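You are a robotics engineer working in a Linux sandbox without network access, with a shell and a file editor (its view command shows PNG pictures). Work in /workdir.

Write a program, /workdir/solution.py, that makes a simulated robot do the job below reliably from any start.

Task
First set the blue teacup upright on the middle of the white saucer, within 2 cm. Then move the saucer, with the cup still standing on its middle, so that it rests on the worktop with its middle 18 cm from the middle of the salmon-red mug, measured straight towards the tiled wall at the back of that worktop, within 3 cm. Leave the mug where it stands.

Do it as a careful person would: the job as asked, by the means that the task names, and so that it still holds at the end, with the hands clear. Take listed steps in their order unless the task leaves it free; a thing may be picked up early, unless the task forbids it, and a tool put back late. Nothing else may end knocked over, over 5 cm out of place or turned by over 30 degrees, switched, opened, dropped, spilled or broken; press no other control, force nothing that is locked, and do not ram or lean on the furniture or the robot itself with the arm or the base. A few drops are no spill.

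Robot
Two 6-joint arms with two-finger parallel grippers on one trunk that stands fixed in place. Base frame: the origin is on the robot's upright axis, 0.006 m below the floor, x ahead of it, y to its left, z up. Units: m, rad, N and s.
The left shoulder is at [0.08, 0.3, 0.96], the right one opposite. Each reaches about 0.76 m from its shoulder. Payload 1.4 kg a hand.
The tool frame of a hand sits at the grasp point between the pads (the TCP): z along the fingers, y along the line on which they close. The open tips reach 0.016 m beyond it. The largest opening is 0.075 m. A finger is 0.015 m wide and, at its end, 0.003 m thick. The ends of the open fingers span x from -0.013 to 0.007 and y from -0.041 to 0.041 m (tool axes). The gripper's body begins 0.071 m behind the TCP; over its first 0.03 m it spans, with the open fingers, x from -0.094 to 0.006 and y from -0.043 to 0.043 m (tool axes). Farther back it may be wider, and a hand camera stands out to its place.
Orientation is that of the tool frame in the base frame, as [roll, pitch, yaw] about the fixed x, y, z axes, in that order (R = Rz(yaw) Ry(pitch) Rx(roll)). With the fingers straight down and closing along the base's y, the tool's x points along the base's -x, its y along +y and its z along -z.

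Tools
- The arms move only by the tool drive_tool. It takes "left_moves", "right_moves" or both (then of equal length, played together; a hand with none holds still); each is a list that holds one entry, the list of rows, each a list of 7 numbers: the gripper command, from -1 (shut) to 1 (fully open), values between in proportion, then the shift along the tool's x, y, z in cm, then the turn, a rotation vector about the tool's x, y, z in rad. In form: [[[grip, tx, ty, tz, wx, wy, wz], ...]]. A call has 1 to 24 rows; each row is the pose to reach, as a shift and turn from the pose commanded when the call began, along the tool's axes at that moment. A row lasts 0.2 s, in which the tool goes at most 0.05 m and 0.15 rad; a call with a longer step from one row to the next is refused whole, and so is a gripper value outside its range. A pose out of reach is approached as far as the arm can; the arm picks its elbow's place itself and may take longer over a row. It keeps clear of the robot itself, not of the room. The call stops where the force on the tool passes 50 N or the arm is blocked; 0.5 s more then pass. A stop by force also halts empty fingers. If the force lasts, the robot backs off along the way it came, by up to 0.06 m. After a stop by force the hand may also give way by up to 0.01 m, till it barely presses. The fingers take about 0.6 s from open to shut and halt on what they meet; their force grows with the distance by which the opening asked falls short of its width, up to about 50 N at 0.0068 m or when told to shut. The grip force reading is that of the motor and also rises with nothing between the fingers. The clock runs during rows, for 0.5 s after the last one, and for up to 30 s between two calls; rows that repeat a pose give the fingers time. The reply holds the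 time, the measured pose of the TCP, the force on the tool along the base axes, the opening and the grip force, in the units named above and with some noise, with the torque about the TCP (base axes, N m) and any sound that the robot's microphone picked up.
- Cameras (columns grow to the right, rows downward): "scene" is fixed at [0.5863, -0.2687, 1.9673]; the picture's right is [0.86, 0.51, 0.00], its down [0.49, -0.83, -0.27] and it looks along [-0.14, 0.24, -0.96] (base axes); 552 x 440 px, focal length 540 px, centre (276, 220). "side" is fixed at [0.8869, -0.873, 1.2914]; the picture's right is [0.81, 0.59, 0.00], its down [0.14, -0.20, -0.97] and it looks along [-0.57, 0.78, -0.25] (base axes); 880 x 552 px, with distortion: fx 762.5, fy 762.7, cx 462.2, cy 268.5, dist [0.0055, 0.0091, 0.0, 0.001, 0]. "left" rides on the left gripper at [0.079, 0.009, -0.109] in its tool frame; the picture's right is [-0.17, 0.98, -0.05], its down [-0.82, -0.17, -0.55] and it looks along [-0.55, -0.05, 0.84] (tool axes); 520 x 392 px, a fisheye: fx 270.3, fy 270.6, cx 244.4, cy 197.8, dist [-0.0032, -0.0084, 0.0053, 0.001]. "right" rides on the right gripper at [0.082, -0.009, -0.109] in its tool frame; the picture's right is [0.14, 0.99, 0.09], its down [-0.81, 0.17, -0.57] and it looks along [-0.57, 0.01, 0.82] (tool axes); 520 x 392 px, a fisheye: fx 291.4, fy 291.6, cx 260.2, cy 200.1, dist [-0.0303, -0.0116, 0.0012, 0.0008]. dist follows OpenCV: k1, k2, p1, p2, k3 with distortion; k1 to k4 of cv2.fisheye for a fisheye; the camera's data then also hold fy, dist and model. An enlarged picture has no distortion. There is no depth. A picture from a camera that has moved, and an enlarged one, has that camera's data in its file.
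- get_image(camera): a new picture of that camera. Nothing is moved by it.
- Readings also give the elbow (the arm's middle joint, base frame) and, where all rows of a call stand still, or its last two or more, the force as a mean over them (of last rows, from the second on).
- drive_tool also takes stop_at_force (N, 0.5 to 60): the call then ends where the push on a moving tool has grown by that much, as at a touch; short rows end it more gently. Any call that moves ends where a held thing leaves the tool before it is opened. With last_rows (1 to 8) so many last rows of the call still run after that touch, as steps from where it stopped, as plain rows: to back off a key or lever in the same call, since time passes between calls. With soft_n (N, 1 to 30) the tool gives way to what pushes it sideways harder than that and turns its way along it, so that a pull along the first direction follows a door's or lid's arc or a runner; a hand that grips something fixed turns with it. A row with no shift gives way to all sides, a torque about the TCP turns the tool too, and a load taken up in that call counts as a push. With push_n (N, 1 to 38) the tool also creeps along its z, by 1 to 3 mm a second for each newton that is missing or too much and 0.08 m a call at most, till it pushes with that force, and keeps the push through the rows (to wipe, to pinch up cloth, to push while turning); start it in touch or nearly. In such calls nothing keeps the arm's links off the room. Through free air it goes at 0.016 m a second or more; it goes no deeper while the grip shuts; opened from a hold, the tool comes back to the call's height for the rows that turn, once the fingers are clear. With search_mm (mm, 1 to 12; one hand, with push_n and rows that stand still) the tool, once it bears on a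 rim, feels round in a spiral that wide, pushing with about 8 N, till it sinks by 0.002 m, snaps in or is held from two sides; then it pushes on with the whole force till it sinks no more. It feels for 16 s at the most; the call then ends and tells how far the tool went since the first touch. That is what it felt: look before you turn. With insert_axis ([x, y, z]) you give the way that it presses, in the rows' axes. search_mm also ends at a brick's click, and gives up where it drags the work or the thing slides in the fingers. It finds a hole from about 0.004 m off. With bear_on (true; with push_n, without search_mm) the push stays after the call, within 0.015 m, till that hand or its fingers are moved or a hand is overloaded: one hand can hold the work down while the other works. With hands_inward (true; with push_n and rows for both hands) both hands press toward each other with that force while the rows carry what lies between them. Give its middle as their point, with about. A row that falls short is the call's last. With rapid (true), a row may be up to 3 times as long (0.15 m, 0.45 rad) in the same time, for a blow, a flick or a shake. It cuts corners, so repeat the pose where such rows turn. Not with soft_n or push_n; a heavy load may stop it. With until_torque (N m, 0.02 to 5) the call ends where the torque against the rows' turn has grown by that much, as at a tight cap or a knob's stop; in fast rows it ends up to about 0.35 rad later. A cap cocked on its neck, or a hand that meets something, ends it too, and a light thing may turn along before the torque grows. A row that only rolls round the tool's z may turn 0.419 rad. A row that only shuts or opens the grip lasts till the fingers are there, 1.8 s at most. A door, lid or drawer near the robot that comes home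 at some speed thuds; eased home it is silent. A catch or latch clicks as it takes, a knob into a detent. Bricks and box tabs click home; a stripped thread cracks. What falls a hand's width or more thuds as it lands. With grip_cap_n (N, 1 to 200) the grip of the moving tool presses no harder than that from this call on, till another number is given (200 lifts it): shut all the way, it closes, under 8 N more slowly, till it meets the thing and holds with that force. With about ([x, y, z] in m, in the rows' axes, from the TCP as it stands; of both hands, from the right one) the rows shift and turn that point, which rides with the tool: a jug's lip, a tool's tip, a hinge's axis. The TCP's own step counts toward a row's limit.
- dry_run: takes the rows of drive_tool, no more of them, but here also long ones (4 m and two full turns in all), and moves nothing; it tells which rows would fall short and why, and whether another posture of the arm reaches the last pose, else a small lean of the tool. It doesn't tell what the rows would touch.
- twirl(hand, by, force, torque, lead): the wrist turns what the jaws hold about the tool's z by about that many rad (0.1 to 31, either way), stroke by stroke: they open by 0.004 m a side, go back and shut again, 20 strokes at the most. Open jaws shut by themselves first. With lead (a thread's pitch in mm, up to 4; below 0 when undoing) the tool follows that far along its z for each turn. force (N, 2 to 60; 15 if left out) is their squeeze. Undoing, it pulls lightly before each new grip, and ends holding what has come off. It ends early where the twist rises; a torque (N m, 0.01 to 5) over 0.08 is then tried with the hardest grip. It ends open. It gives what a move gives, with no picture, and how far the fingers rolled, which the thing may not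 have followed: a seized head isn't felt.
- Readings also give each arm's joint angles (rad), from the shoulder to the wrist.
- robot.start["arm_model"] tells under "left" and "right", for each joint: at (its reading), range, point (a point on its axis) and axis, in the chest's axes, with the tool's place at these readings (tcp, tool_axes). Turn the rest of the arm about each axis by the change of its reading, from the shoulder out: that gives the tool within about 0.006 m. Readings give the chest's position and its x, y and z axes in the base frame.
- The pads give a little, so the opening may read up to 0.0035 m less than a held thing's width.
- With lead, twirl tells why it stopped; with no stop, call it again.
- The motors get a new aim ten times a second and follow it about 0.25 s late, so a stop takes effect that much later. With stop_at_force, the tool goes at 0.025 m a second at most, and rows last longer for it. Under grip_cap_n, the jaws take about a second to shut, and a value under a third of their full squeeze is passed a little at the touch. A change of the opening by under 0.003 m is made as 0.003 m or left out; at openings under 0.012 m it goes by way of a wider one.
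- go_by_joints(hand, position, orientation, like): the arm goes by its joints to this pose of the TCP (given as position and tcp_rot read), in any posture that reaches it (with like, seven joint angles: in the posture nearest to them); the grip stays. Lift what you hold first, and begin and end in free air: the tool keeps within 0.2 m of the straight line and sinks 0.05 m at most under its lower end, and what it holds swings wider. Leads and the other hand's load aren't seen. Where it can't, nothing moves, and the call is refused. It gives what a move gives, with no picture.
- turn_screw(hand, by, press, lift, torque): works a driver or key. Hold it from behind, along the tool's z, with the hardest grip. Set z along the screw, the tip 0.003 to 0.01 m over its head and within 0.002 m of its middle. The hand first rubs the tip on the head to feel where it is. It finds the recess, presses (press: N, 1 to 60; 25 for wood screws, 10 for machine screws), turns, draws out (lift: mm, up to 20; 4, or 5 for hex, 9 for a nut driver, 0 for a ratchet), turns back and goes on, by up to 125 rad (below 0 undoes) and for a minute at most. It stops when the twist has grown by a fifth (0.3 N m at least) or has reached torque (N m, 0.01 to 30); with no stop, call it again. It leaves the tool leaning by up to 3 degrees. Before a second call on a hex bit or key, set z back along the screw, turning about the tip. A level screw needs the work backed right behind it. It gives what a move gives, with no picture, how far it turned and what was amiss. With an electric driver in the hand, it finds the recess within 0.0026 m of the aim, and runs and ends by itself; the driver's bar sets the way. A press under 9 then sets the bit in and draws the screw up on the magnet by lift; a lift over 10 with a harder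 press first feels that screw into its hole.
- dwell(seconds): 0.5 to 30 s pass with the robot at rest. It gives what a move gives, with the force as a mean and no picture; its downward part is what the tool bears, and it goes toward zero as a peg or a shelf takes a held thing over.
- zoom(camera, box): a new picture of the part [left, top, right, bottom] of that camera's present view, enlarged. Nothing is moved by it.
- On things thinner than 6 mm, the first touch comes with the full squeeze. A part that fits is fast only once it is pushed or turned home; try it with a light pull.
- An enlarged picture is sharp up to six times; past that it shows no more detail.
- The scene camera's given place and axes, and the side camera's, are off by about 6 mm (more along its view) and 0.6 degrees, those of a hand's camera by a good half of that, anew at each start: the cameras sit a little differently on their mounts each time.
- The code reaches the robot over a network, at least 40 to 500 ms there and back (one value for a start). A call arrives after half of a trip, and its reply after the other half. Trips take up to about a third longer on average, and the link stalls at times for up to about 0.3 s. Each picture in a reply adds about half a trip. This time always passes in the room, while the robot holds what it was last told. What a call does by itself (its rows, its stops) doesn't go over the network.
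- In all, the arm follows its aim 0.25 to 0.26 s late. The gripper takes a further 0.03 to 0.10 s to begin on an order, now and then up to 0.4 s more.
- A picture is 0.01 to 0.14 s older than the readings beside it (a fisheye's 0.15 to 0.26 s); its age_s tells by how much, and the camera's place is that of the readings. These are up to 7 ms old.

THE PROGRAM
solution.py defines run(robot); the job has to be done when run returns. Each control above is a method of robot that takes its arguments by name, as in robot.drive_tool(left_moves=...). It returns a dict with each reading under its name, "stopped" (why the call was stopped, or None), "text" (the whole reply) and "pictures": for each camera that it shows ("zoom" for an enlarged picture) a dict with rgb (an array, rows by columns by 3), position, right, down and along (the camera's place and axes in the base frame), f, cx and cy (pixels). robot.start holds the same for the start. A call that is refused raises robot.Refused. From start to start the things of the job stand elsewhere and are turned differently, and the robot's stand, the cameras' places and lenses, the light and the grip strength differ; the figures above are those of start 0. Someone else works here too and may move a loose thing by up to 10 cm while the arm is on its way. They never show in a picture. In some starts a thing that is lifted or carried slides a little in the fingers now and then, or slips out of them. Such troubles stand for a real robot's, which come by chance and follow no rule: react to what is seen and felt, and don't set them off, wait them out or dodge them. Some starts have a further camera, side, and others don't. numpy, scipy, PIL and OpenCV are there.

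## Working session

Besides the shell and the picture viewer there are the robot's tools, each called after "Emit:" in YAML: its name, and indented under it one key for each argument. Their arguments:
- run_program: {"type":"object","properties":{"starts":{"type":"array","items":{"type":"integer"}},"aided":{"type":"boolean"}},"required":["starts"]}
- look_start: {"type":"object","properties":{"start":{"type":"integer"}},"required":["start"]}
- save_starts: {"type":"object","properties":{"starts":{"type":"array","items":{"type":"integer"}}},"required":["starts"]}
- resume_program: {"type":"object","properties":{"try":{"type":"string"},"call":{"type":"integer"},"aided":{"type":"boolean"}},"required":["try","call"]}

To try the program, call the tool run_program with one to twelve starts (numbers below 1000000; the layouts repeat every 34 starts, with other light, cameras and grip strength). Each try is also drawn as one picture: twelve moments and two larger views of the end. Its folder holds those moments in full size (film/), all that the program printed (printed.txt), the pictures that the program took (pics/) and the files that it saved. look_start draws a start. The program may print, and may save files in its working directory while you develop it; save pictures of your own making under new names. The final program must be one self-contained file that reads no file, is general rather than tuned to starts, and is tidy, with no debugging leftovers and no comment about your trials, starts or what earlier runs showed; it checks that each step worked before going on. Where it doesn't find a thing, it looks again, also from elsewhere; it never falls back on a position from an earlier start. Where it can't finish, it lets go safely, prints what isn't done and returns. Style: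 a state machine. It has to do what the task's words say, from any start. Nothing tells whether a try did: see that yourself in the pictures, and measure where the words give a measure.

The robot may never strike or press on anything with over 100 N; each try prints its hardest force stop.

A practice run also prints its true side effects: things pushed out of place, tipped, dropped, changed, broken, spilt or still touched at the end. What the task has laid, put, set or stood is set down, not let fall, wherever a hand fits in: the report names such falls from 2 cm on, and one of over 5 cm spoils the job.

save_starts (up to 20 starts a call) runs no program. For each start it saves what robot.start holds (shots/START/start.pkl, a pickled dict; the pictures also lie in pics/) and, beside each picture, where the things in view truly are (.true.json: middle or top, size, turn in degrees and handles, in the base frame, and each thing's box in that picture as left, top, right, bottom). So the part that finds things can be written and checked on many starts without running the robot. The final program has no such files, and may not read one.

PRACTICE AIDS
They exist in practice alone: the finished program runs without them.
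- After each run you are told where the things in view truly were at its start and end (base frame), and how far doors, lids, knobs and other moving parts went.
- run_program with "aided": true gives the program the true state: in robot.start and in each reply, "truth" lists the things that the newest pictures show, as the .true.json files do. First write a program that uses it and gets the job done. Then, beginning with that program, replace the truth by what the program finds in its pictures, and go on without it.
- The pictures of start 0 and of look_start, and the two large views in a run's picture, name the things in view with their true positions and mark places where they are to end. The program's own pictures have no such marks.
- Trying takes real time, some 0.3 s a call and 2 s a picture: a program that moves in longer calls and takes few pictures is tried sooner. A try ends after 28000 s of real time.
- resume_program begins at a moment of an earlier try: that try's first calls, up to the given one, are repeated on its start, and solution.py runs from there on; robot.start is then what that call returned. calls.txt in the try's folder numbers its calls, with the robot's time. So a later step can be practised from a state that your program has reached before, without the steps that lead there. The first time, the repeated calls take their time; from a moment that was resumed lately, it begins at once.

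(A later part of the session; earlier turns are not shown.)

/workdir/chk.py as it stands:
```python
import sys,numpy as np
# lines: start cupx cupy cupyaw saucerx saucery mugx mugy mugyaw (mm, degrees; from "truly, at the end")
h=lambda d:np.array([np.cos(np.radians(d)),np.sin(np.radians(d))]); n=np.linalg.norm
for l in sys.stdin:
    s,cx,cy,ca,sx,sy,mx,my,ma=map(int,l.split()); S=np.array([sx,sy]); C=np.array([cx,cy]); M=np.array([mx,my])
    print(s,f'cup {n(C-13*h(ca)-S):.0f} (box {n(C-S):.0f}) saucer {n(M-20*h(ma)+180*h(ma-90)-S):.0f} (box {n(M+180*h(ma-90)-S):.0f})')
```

Emit:
run_program:
  starts: [297,298,299,300,301,302,303,304,305,306,307]

```text
start 297: the program ran to its end; ended at 122 s after 70 calls; force stops 0; side effects: none; picture: runs/065_start297/film.png
truly, at the start (base frame, m): teacup middle [0.666, -0.081, 0.945], turned -93.0 degrees; saucer middle [0.525, -0.107, 0.924], turned 6.0 degrees; deep worktop top [0.852, -0.051, 0.914], turned -87.0 degrees; coffee jar lid middle [0.455, 0.369, 1.022], turned -27.0 degrees; coffee jar middle [0.455, 0.369, 0.973], turned -27.0 degrees; mug middle [0.43, 0.175, 0.959], turned 93.0 degrees; top drawer unit drawer middle [0.555, -0.402, 0.783], slid to 0.0 (shut 0.0, open 0.475); teaspoon middle [0.65, -0.487, 0.921], turned -43.0 degrees
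truly, at the end (base frame, m): teacup middle [0.621, 0.159, 0.951], turned -60.0 degrees; saucer middle [0.611, 0.166, 0.924], turned 65.0 degrees; deep worktop top [0.852, -0.051, 0.914], turned -87.0 degrees; coffee jar lid middle [0.455, 0.369, 1.022], turned -27.0 degrees; coffee jar middle [0.455, 0.369, 0.973], turned -27.0 degrees; mug middle [0.43, 0.175, 0.959], turned 93.0 degrees; top drawer unit drawer middle [0.555, -0.402, 0.783], slid to 0.0 (shut 0.0, open 0.475)
truly, parts that move: top drawer unit drawer slides from 0 (shut) to 475 (open) mm: 0 at the start, 0 to 0 on the way, 0 at the end; second drawer unit drawer slides from 0 (shut) to 475 (open) mm: 0 at the start, 0 to 0 on the way, 0 at the end; right crockery cupboard door turns from 0 (shut) to 108 (open) degrees: 0 at the start, 0 to 0 on the way, 0 at the end
pinch_cup: the cup has been moved
Done: the cup stands on the saucer, and the saucer behind the mug.

start 298: the program ran to its end; ended at 123 s after 73 calls; force stops 0; side effects: none; picture: runs/065_start298/film.png
truly, at the start (base frame, m): teacup middle [0.676, -0.037, 0.945], turned -98.0 degrees; saucer middle [0.529, 0.037, 0.924], turned -84.0 degrees; deep worktop top [0.851, 0.046, 0.914], turned -94.0 degrees; mug middle [0.523, 0.214, 0.961], turned 86.0 degrees; lid middle [0.598, 0.341, 1.008], turned -92.0 degrees; spice jar middle [0.598, 0.341, 0.964], turned -92.0 degrees; teaspoon middle [0.599, -0.349, 0.921], turned 23.0 degrees; juice glass middle [0.641, -0.528, 0.955], turned -121.0 degrees; top drawer unit drawer middle [0.511, -0.263, 0.783], slid to 0.0 (shut 0.0, open 0.475); oven temperature dial middle [0.491, -0.726, 0.817], turned to 0.0 degrees (shut 0.0, open 270.0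)
truly, at the end (base frame, m): teacup middle [0.716, 0.181, 0.951], turned -25.0 degrees; saucer middle [0.703, 0.187, 0.924], turned -17.0 degrees; deep worktop top [0.851, 0.046, 0.914], turned -94.0 degrees; mug middle [0.523, 0.214, 0.961], turned 86.0 degrees; lid middle [0.598, 0.341, 1.008], turned -92.0 degrees; top drawer unit drawer middle [0.511, -0.263, 0.783], slid to 0.0 (shut 0.0, open 0.475); spice jar middle [0.598, 0.341, 0.964], turned -92.0 degrees; trivet middle [0.595, -0.19, 0.923], turned -86.0 degrees; teaspoon middle [0.599, -0.349, 0.921], turned 23.0 degrees
truly, parts that move: top drawer unit drawer slides from 0 (shut) to 475 (open) mm: 0 at the start, 0 to 0 on the way, 0 at the end; oven temperature dial turns from 0 (shut) to 270 (open) degrees: 0 at the start, 0 to 0 on the way, 0 at the end
pinch_cup: the cup is not where it was
Done: the cup stands on the saucer, and the saucer behind the mug.

start 299: the program ran to its end; ended at 106 s after 59 calls; force stops 0; side effects: none; picture: runs/065_start299/film.png
truly, at the start (base frame, m): teacup middle [0.669, -0.04, 0.946], turned -102.0 degrees; saucer middle [0.483, -0.086, 0.925], turned 98.0 degrees; deep worktop top [0.836, -0.039, 0.915], turned -90.0 degrees; mug middle [0.441, 0.24, 0.961], turned 90.0 degrees; tumbler middle [0.497, 0.435, 0.961], turned -61.0 degrees; top drawer unit drawer middle [0.518, -0.372, 0.784], slid to 0.0 (shut 0.0, open 0.475); juice glass middle [0.642, -0.613, 0.956], turned -120.0 degrees; teaspoon middle [0.651, -0.465, 0.922], turned -14.0 degrees
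truly, at the end (base frame, m): teacup middle [0.624, 0.216, 0.952], turned -73.0 degrees; saucer middle [0.621, 0.223, 0.925], turned 117.0 degrees; deep worktop top [0.836, -0.039, 0.915], turned -90.0 degrees; mug middle [0.441, 0.24, 0.961], turned 90.0 degrees; tumbler middle [0.497, 0.435, 0.961], turned -61.0 degrees; top drawer unit drawer middle [0.518, -0.372, 0.784], slid to 0.0 (shut 0.0, open 0.475); trivet middle [0.647, -0.273, 0.924], turned -142.0 degrees
truly, parts that move: top drawer unit drawer slides from 0 (shut) to 475 (open) mm: 0 at the start, 0 to 0 on the way, 0 at the end; second drawer unit drawer slides from 0 (shut) to 475 (open) mm: 0 at the start, 0 to 0 on the way, 0 at the end
Done: the cup stands on the saucer, and the saucer behind the mug.

start 300: the program ran to its end; ended at 94 s after 58 calls; force stops 0; side effects: none; picture: runs/065_start300/film.png
truly, at the start (base frame, m): teacup middle [0.724, -0.143, 0.932], turned -82.0 degrees; saucer middle [0.564, -0.096, 0.911], turned -105.0 degrees; deep worktop top [0.857, -0.117, 0.901], turned -95.0 degrees; beer bottle middle [0.528, 0.252, 1.041], turned -144.0 degrees; lid middle [0.445, -0.339, 0.995], turned -152.0 degrees; spice jar middle [0.445, -0.339, 0.951], turned -152.0 degrees; beer bottle cap middle [0.528, 0.252, 1.176], turned -144.0 degrees; mug middle [0.482, 0.086, 0.945], turned 85.0 degrees; top drawer unit drawer middle [0.512, -0.422, 0.77], slid to 0.0 (shut 0.0, open 0.475); teaspoon middle [0.606, -0.508, 0.908], turned -33.0 degrees; trivet middle [0.621, -0.321, 0.91], turned -124.0 degrees
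truly, at the end (base frame, m): teacup middle [0.675, 0.058, 0.938], turned 7.0 degrees; saucer middle [0.663, 0.059, 0.911], turned -45.0 degrees; deep worktop top [0.857, -0.117, 0.901], turned -95.0 degrees; lid middle [0.445, -0.339, 0.995], turned -152.0 degrees; spice jar middle [0.445, -0.339, 0.951], turned -152.0 degrees; beer bottle middle [0.528, 0.252, 1.041], turned -144.0 degrees; beer bottle cap middle [0.528, 0.252, 1.176], turned -144.0 degrees; mug middle [0.482, 0.086, 0.945], turned 85.0 degrees; top drawer unit drawer middle [0.512, -0.422, 0.77], slid to 0.0 (shut 0.0, open 0.475); trivet middle [0.621, -0.321, 0.91], turned -124.0 degrees
truly, parts that move: top drawer unit drawer slides from 0 (shut) to 475 (open) mm: 0 at the start, 0 to 0 on the way, 0 at the end
Done: the cup stands on the saucer, and the saucer behind the mug.

start 301: the program ran to its end; ended at 124 s after 57 calls; force stops 0; side effects: none; picture: runs/065_start301/film.png
truly, at the start (base frame, m): teacup middle [0.74, 0.056, 0.948], turned -85.0 degrees; saucer middle [0.491, -0.045, 0.927], turned -8.0 degrees; deep worktop top [0.888, 0.061, 0.917], turned -96.0 degrees; beer bottle middle [0.502, 0.325, 1.057], turned -92.0 degrees; mug middle [0.487, 0.185, 0.961], turned 84.0 degrees; beer bottle cap middle [0.502, 0.325, 1.193], turned -92.0 degrees; olive oil bottle middle [0.507, -0.262, 1.061], turned 173.0 degrees; lid middle [0.507, -0.262, 1.199], turned 173.0 degrees; juice glass middle [0.614, -0.412, 0.958], turned -124.0 degrees; oven temperature dial middle [0.5, -0.697, 0.82], turned to 0.0 degrees (shut 0.0, open 270.0); top drawer unit drawer middle [0.536, -0.235, 0.786], slid to 0.0 (shut 0.0, open 0.475); teaspoon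 middle [0.639, -0.321, 0.924], turned -46.0 degrees
truly, at the end (base frame, m): teacup middle [0.668, 0.137, 0.954], turned -48.0 degrees; saucer middle [0.665, 0.151, 0.927], turned 41.0 degrees; deep worktop top [0.888, 0.061, 0.917], turned -96.0 degrees; beer bottle middle [0.502, 0.325, 1.057], turned -92.0 degrees; olive oil bottle middle [0.507, -0.262, 1.061], turned 173.0 degrees; mug middle [0.487, 0.185, 0.961], turned 84.0 degrees; beer bottle cap middle [0.502, 0.325, 1.193], turned -92.0 degrees; lid middle [0.507, -0.262, 1.199], turned 173.0 degrees; top drawer unit drawer middle [0.536, -0.235, 0.786], slid to 0.0 (shut 0.0, open 0.475); juice glass middle [0.614, -0.412, 0.958], turned -124.0 degrees; teaspoon middle [0.639, -0.321, 0.924], turned -46.0 degrees
truly, parts that move: oven temperature dial turns from 0 (shut) to 270 (open) degrees: 0 at the start, 0 to 0 on the way, 0 at the end; top drawer unit drawer slides from 0 (shut) to 475 (open) mm: 0 at the start, 0 to 0 on the way, 0 at the end; second drawer unit drawer slides from 0 (shut) to 475 (open) mm: 0 at the start, 0 to 0 on the way, 0 at the end
Done: the cup stands on the saucer, and the saucer behind the mug.

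start 302: the program ran to its end; ended at 113 s after 63 calls; force stops 0; side effects: none; picture: runs/065_start302/film.png
truly, at the start (base frame, m): teacup middle [0.732, -0.069, 0.94], turned -95.0 degrees; saucer middle [0.579, -0.055, 0.919], turned -61.0 degrees; deep worktop top [0.87, -0.011, 0.909], turned -85.0 degrees; squash bottle middle [0.466, 0.371, 1.023], turned -69.0 degrees; squash bottle cap middle [0.466, 0.371, 1.132], turned -69.0 degrees; top drawer unit drawer middle [0.582, -0.37, 0.778], slid to 0.0 (shut 0.0, open 0.475); mug middle [0.454, 0.219, 0.957], turned 95.0 degrees; trivet middle [0.645, -0.29, 0.918], turned -69.0 degrees; second drawer unit drawer middle [0.582, -0.37, 0.634], slid to 0.0 (shut 0.0, open 0.475); teaspoon middle [0.662, -0.483, 0.916], turned 49.0 degrees
truly, at the end (base frame, m): teacup middle [0.654, 0.211, 0.946], turned -20.0 degrees; saucer middle [0.641, 0.215, 0.919], turned -3.0 degrees; deep worktop top [0.87, -0.011, 0.909], turned -85.0 degrees; squash bottle middle [0.466, 0.371, 1.023], turned -69.0 degrees; mug middle [0.454, 0.219, 0.957], turned 95.0 degrees; squash bottle cap middle [0.466, 0.371, 1.132], turned -69.0 degrees; trivet middle [0.645, -0.29, 0.918], turned -69.0 degrees; top drawer unit drawer middle [0.582, -0.37, 0.778], slid to 0.0 (shut 0.0, open 0.475)
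truly, parts that move: top drawer unit drawer slides from 0 (shut) to 475 (open) mm: 0 at the start, 0 to 0 on the way, 0 at the end; second drawer unit drawer slides from 0 (shut) to 475 (open) mm: 0 at the start, 0 to 0 on the way, 0 at the end
Done: the cup stands on the saucer, and the saucer behind the mug.

start 303: the program ran to its end; ended at 96 s after 58 calls; force stops 0; side effects: none; picture: runs/065_start303/film.png
truly, at the start (base frame, m): teacup middle [0.663, -0.143, 0.933], turned -99.0 degrees; saucer middle [0.511, -0.13, 0.912], turned 13.0 degrees; deep worktop top [0.859, -0.142, 0.902], turned -93.0 degrees; olive oil bottle middle [0.433, -0.342, 1.046], turned -126.0 degrees; mug middle [0.498, 0.182, 0.953], turned 87.0 degrees; lid middle [0.433, -0.342, 1.183], turned -126.0 degrees; top drawer unit drawer middle [0.525, -0.458, 0.771], slid to 0.0 (shut 0.0, open 0.475); teaspoon middle [0.618, -0.51, 0.909], turned 12.0 degrees; trivet middle [0.649, -0.349, 0.911], turned -139.0 degrees
truly, at the end (base frame, m): teacup middle [0.69, 0.131, 0.939], turned -15.0 degrees; saucer middle [0.679, 0.133, 0.912], turned 53.0 degrees; deep worktop top [0.859, -0.142, 0.902], turned -93.0 degrees; olive oil bottle middle [0.433, -0.342, 1.046], turned -126.0 degrees; lid middle [0.433, -0.342, 1.183], turned -126.0 degrees; mug middle [0.498, 0.182, 0.953], turned 87.0 degrees; top drawer unit drawer middle [0.525, -0.458, 0.771], slid to 0.0 (shut 0.0, open 0.475); trivet middle [0.649, -0.349, 0.911], turned -139.0 degrees
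truly, parts that move: top drawer unit drawer slides from 0 (shut) to 475 (open) mm: 0 at the start, 0 to 0 on the way, 0 at the end; second drawer unit drawer slides from 0 (shut) to 475 (open) mm: 0 at the start, 0 to 0 on the way, 0 at the end
Done: the cup stands on the saucer, and the saucer behind the mug.

start 304: the program ran to its end; ended at 116 s after 62 calls; force stops 0; side effects: none; picture: runs/065_start304/film.png
truly, at the start (base frame, m): teacup middle [0.73, -0.011, 0.934], turned -92.0 degrees; saucer middle [0.516, -0.157, 0.913], turned 164.0 degrees; deep worktop top [0.898, -0.051, 0.904], turned -92.0 degrees; squash bottle middle [0.484, -0.425, 1.017], turned -105.0 degrees; beer bottle middle [0.581, 0.268, 1.043], turned 82.0 degrees; top drawer unit drawer middle [0.567, -0.37, 0.772], slid to 0.0 (shut 0.0, open 0.475); mug middle [0.483, 0.052, 0.953], turned 88.0 degrees; squash bottle cap middle [0.484, -0.425, 1.127], turned -105.0 degrees; trivet middle [0.659, -0.305, 0.912], turned -140.0 degrees; second drawer unit drawer middle [0.567, -0.37, 0.629], slid to 0.0 (shut 0.0, open 0.475); beer bottle cap middle [0.581, 0.268, 1.179], turned 82.0 degrees; left crockery cupboard door middle [0.401, 0.433, 0.504], turned to 0.0 degrees (shut 0.0, open 108.0); right crockery cupboard door middle [0.388, 0.105, 0.504], turned to 0.0 degrees (shut 0.0, open 108.0)
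truly, at the end (base frame, m): teacup middle [0.675, 0.029, 0.941], turned -42.0 degrees; saucer middle [0.663, 0.032, 0.913], turned -166.0 degrees; deep worktop top [0.898, -0.051, 0.904], turned -92.0 degrees; squash bottle middle [0.484, -0.425, 1.017], turned -105.0 degrees; squash bottle cap middle [0.484, -0.425, 1.127], turned -105.0 degrees; beer bottle middle [0.581, 0.268, 1.043], turned 82.0 degrees; mug middle [0.483, 0.052, 0.953], turned 88.0 degrees; beer bottle cap middle [0.581, 0.268, 1.179], turned 82.0 degrees; top drawer unit drawer middle [0.567, -0.37, 0.772], slid to 0.0 (shut 0.0, open 0.475); trivet middle [0.659, -0.305, 0.912], turned -140.0 degrees
truly, parts that move: top drawer unit drawer slides from 0 (shut) to 475 (open) mm: 0 at the start, 0 to 0 on the way, 0 at the end; second drawer unit drawer slides from 0 (shut) to 475 (open) mm: 0 at the start, 0 to 0 on the way, 0 at the end; left crockery cupboard door turns from 0 (shut) to 108 (open) degrees: 0 at the start, 0 to 0 on the way, 0 at the end; right crockery cupboard door turns from 0 (shut) to 108 (open) degrees: 0 at the start, 0 to 0 on the way, 0 at the end
Done: the cup stands on the saucer, and the saucer behind the mug.

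start 305: the program ran to its end; ended at 112 s after 56 calls; force stops 0; side effects: none; picture: runs/065_start305/film.png
truly, at the start (base frame, m): teacup middle [0.744, -0.037, 0.948], turned -76.0 degrees; saucer middle [0.585, -0.03, 0.927], turned -71.0 degrees; deep worktop top [0.862, 0.052, 0.917], turned -88.0 degrees; mug middle [0.484, 0.134, 0.964], turned 92.0 degrees; teaspoon middle [0.612, -0.397, 0.924], turned 2.0 degrees; top drawer unit drawer middle [0.554, -0.289, 0.786], slid to 0.0 (shut 0.0, open 0.475)
truly, at the end (base frame, m): teacup middle [0.671, 0.113, 0.955], turned -19.0 degrees; saucer middle [0.662, 0.121, 0.927], turned -51.0 degrees; deep worktop top [0.862, 0.052, 0.917], turned -88.0 degrees; mug middle [0.484, 0.134, 0.964], turned 92.0 degrees; top drawer unit drawer middle [0.554, -0.289, 0.786], slid to 0.0 (shut 0.0, open 0.475); teaspoon middle [0.612, -0.397, 0.924], turned 2.0 degrees
truly, parts that move: top drawer unit drawer slides from 0 (shut) to 475 (open) mm: 0 at the start, 0 to 0 on the way, 0 at the end; second drawer unit drawer slides from 0 (shut) to 475 (open) mm: 0 at the start, 0 to 0 on the way, 0 at the end
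Done: the cup stands on the saucer, and the saucer behind the mug.

start 306: the program ran to its end; ended at 97 s after 57 calls; force stops 0; side effects: none; picture: runs/065_start306/film.png
truly, at the start (base frame, m): teacup middle [0.66, -0.175, 0.946], turned -86.0 degrees; saucer middle [0.477, -0.122, 0.925], turned -28.0 degrees; deep worktop top [0.881, -0.154, 0.916], turned -97.0 degrees; lid middle [0.403, -0.345, 1.01], turned -160.0 degrees; spice jar middle [0.403, -0.345, 0.965], turned -160.0 degrees; squash bottle middle [0.545, 0.195, 1.029], turned -151.0 degrees; squash bottle cap middle [0.545, 0.195, 1.139], turned -151.0 degrees; mug middle [0.473, 0.029, 0.961], turned 83.0 degrees; teaspoon middle [0.571, -0.545, 0.923], turned 34.0 degrees; top drawer unit drawer middle [0.526, -0.446, 0.784], slid to 0.0 (shut 0.0, open 0.475); trivet middle [0.61, -0.384, 0.924], turned -37.0 degrees; juice glass middle [0.572, -0.664, 0.957], turned -154.0 degrees
truly, at the end (base frame, m): teacup middle [0.657, -0.005, 0.953], turned 4.0 degrees; saucer middle [0.645, -0.008, 0.925], turned 20.0 degrees; deep worktop top [0.881, -0.154, 0.916], turned -97.0 degrees; lid middle [0.403, -0.345, 1.01], turned -160.0 degrees; spice jar middle [0.403, -0.345, 0.965], turned -160.0 degrees; squash bottle middle [0.545, 0.195, 1.029], turned -151.0 degrees; squash bottle cap middle [0.545, 0.195, 1.139], turned -151.0 degrees; mug middle [0.473, 0.029, 0.961], turned 83.0 degrees; trivet middle [0.61, -0.384, 0.924], turned -37.0 degrees; top drawer unit drawer middle [0.526, -0.446, 0.784], slid to 0.0 (shut 0.0, open 0.475); teaspoon middle [0.571, -0.545, 0.923], turned 34.0 degrees
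truly, parts that move: top drawer unit drawer slides from 0 (shut) to 475 (open) mm: 0 at the start, 0 to 0 on the way, 0 at the end; second drawer unit drawer slides from 0 (shut) to 475 (open) mm: 0 at the start, 0 to 0 on the way, 0 at the end
Done: the cup stands on the saucer, and the saucer behind the mug.

start 307: the program ran to its end; ended at 96 s after 60 calls; force stops 0; side effects: none; picture: runs/065_start307/film.png
truly, at the start (base frame, m): teacup middle [0.646, -0.166, 0.942], turned -106.0 degrees; saucer middle [0.517, -0.26, 0.921], turned 96.0 degrees; deep worktop top [0.893, -0.079, 0.911], turned -91.0 degrees; olive oil bottle middle [0.524, 0.182, 1.055], turned 81.0 degrees; mug middle [0.478, -0.009, 0.96], turned 89.0 degrees; top drawer unit drawer middle [0.571, -0.408, 0.78], slid to 0.0 (shut 0.0, open 0.475); spice jar middle [0.585, -0.471, 0.961], turned -161.0 degrees; lid middle [0.585, -0.471, 1.006], turned -161.0 degrees; left crockery cupboard door middle [0.382, 0.391, 0.512], turned to 0.0 degrees (shut 0.0, open 108.0); lid middle [0.524, 0.182, 1.193], turned 81.0 degrees; second drawer unit drawer middle [0.571, -0.408, 0.636], slid to 0.0 (shut 0.0, open 0.475); trivet middle [0.689, -0.373, 0.92], turned -95.0 degrees; right crockery cupboard door middle [0.378, 0.062, 0.512], turned to 0.0 degrees (shut 0.0, open 108.0)
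truly, at the end (base frame, m): teacup middle [0.668, -0.042, 0.948], turned -53.0 degrees; saucer middle [0.661, -0.03, 0.921], turned 133.0 degrees; deep worktop top [0.893, -0.079, 0.911], turned -91.0 degrees; olive oil bottle middle [0.524, 0.182, 1.055], turned 81.0 degrees; lid middle [0.524, 0.182, 1.193], turned 81.0 degrees; mug middle [0.478, -0.009, 0.96], turned 89.0 degrees; lid middle [0.585, -0.471, 1.006], turned -161.0 degrees; spice jar middle [0.585, -0.471, 0.961], turned -161.0 degrees
truly, parts that move: top drawer unit drawer slides from 0 (shut) to 475 (open) mm: 0 at the start, 0 to 0 on the way, 0 at the end; left crockery cupboard door turns from 0 (shut) to 108 (open) degrees: 0 at the start, 0 to 0 on the way, 0 at the end; second drawer unit drawer slides from 0 (shut) to 475 (open) mm: 0 at the start, 0 to 0 on the way, 0 at the end; right crockery cupboard door turns from 0 (shut) to 108 (open) degrees: 0 at the start, 0 to 0 on the way, 0 at the end
Done: the cup stands on the saucer, and the saucer behind the mug.
```

```bash
cd /workdir && python chk.py <<'E'
297 621 159 -60 611 166 430 175 93
298 716 181 -25 703 187 523 214 86
299 624 216 -73 621 223 441 240 90
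300 675 58 7 663 59 482 86 85
301 668 137 -48 665 151 487 185 84
302 654 211 -20 641 215 454 219 95
303 690 131 -15 679 133 498 182 87
304 675 29 -42 663 32 483 52 88
305 671 113 -19 662 121 484 134 92
306 657 -5 4 645 -8 473 29 83
307 668 -42 -53 661 -30 478 -9 89
E
md5sum solution.py; cat runs/06[345]*/printed.txt | sort | uniq -c
```

```text
297 cup 6 (box 12) saucer 2 (box 18)
298 cup 1 (box 14) saucer 6 (box 14)
299 cup 5 (box 8) saucer 3 (box 17)
300 cup 3 (box 12) saucer 9 (box 11)
301 cup 7 (box 14) saucer 5 (box 15)
302 cup 1 (box 14) saucer 6 (box 21)
303 cup 2 (box 11) saucer 20 (box 40)
304 cup 6 (box 12) saucer 6 (box 14)
305 cup 5 (box 12) saucer 3 (box 19)
306 cup 2 (box 12) saucer 6 (box 16)
307 cup 2 (box 14) saucer 4 (box 18)
b9c713abac6008aea34811c5f42a12d6  solution.py
     34 Done: the cup stands on the saucer, and the saucer behind the mug.
      1 carry_cup: stopped in row 11 (right hand): the held thing left the tool; the commanded pose is now the measured one
      2 pinch_cup: the cup has been moved
      3 pinch_cup: the cup is not where it was
```

View /workdir/runs/065_start303/film.png

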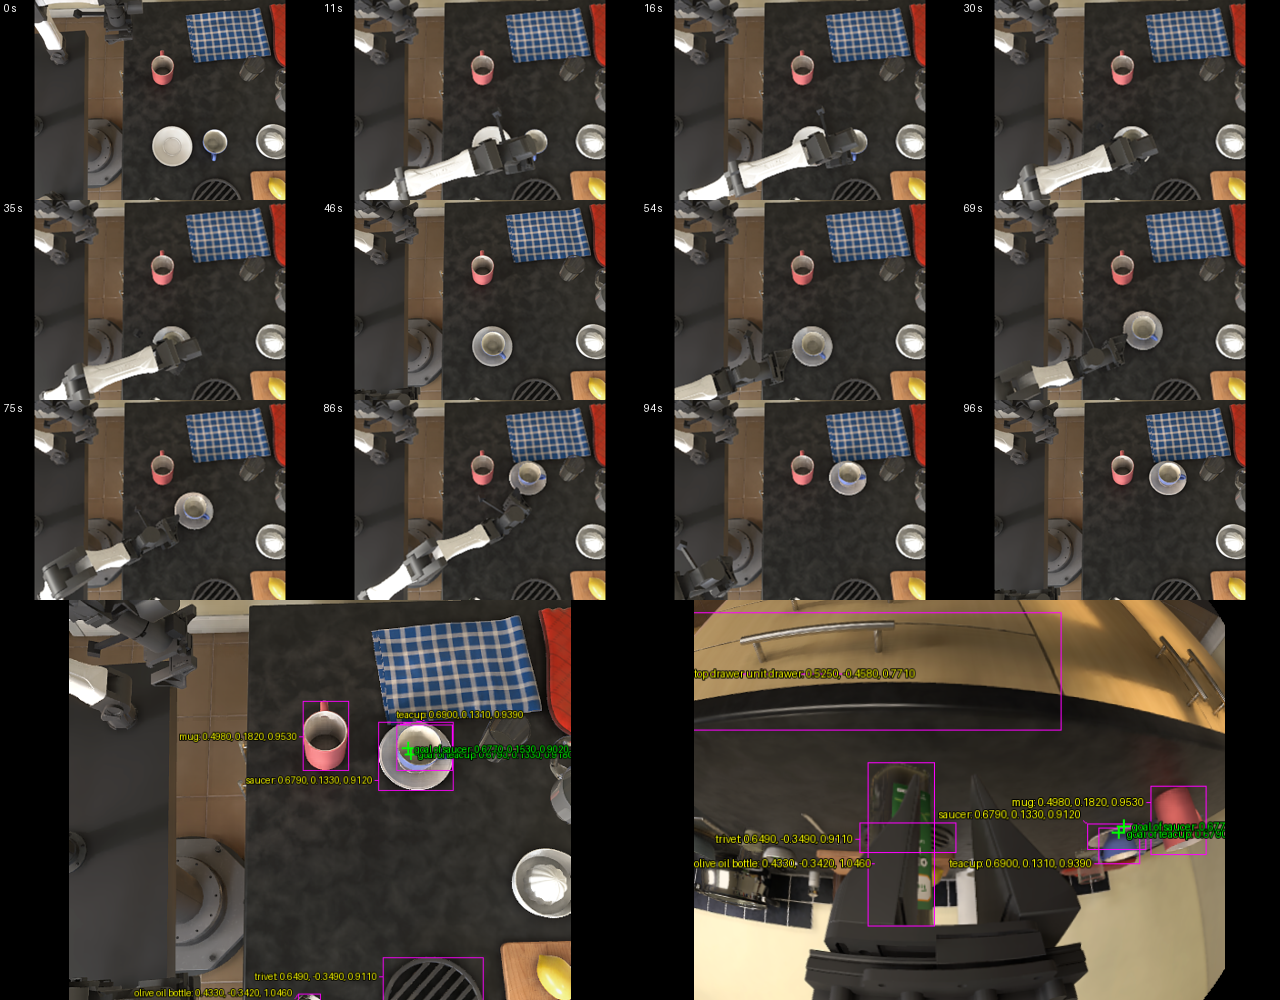

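View /workdir/runs/064_start296/film.png

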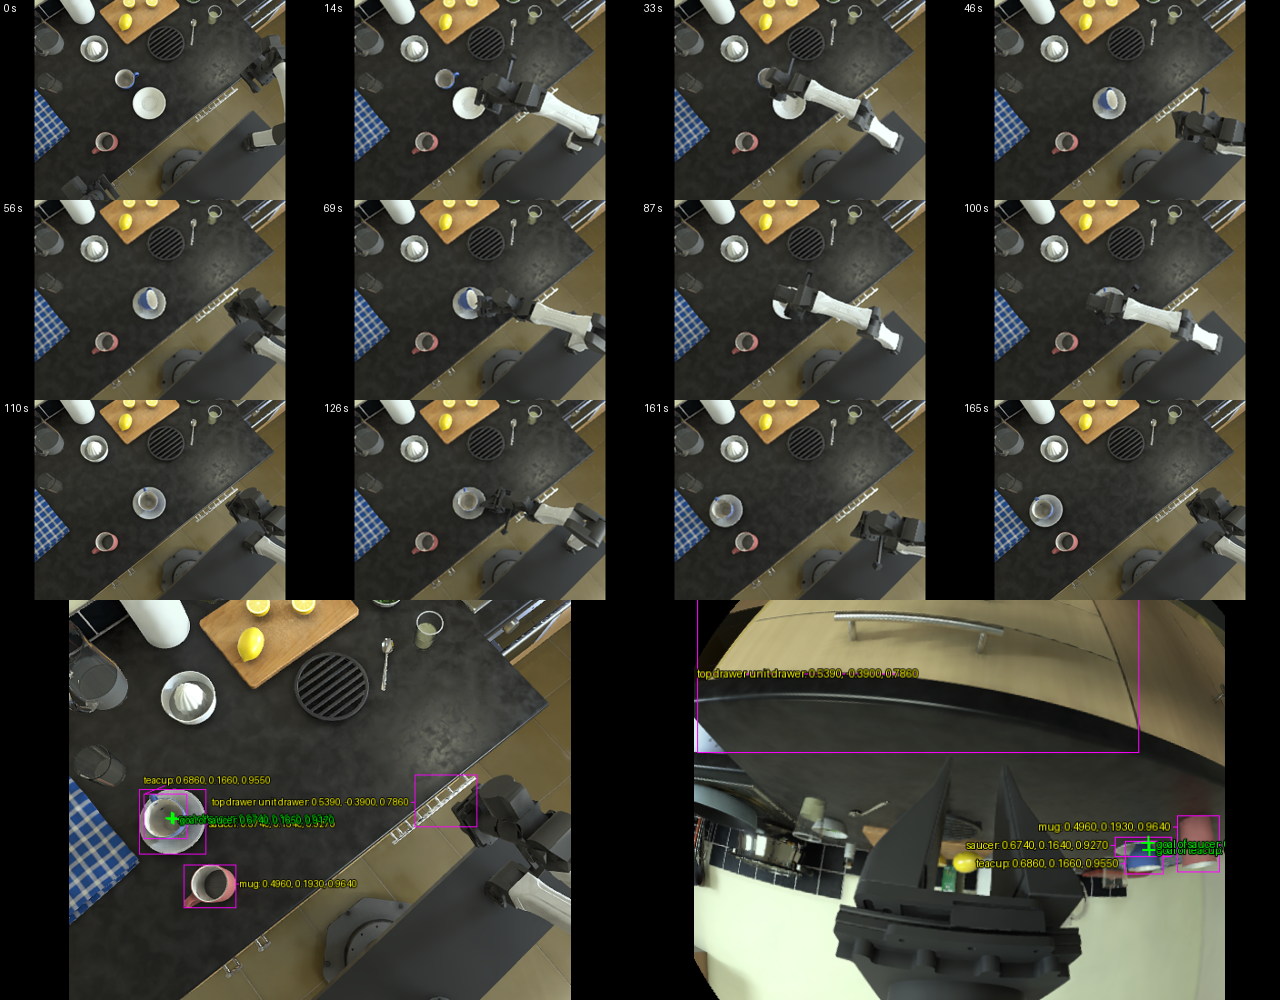

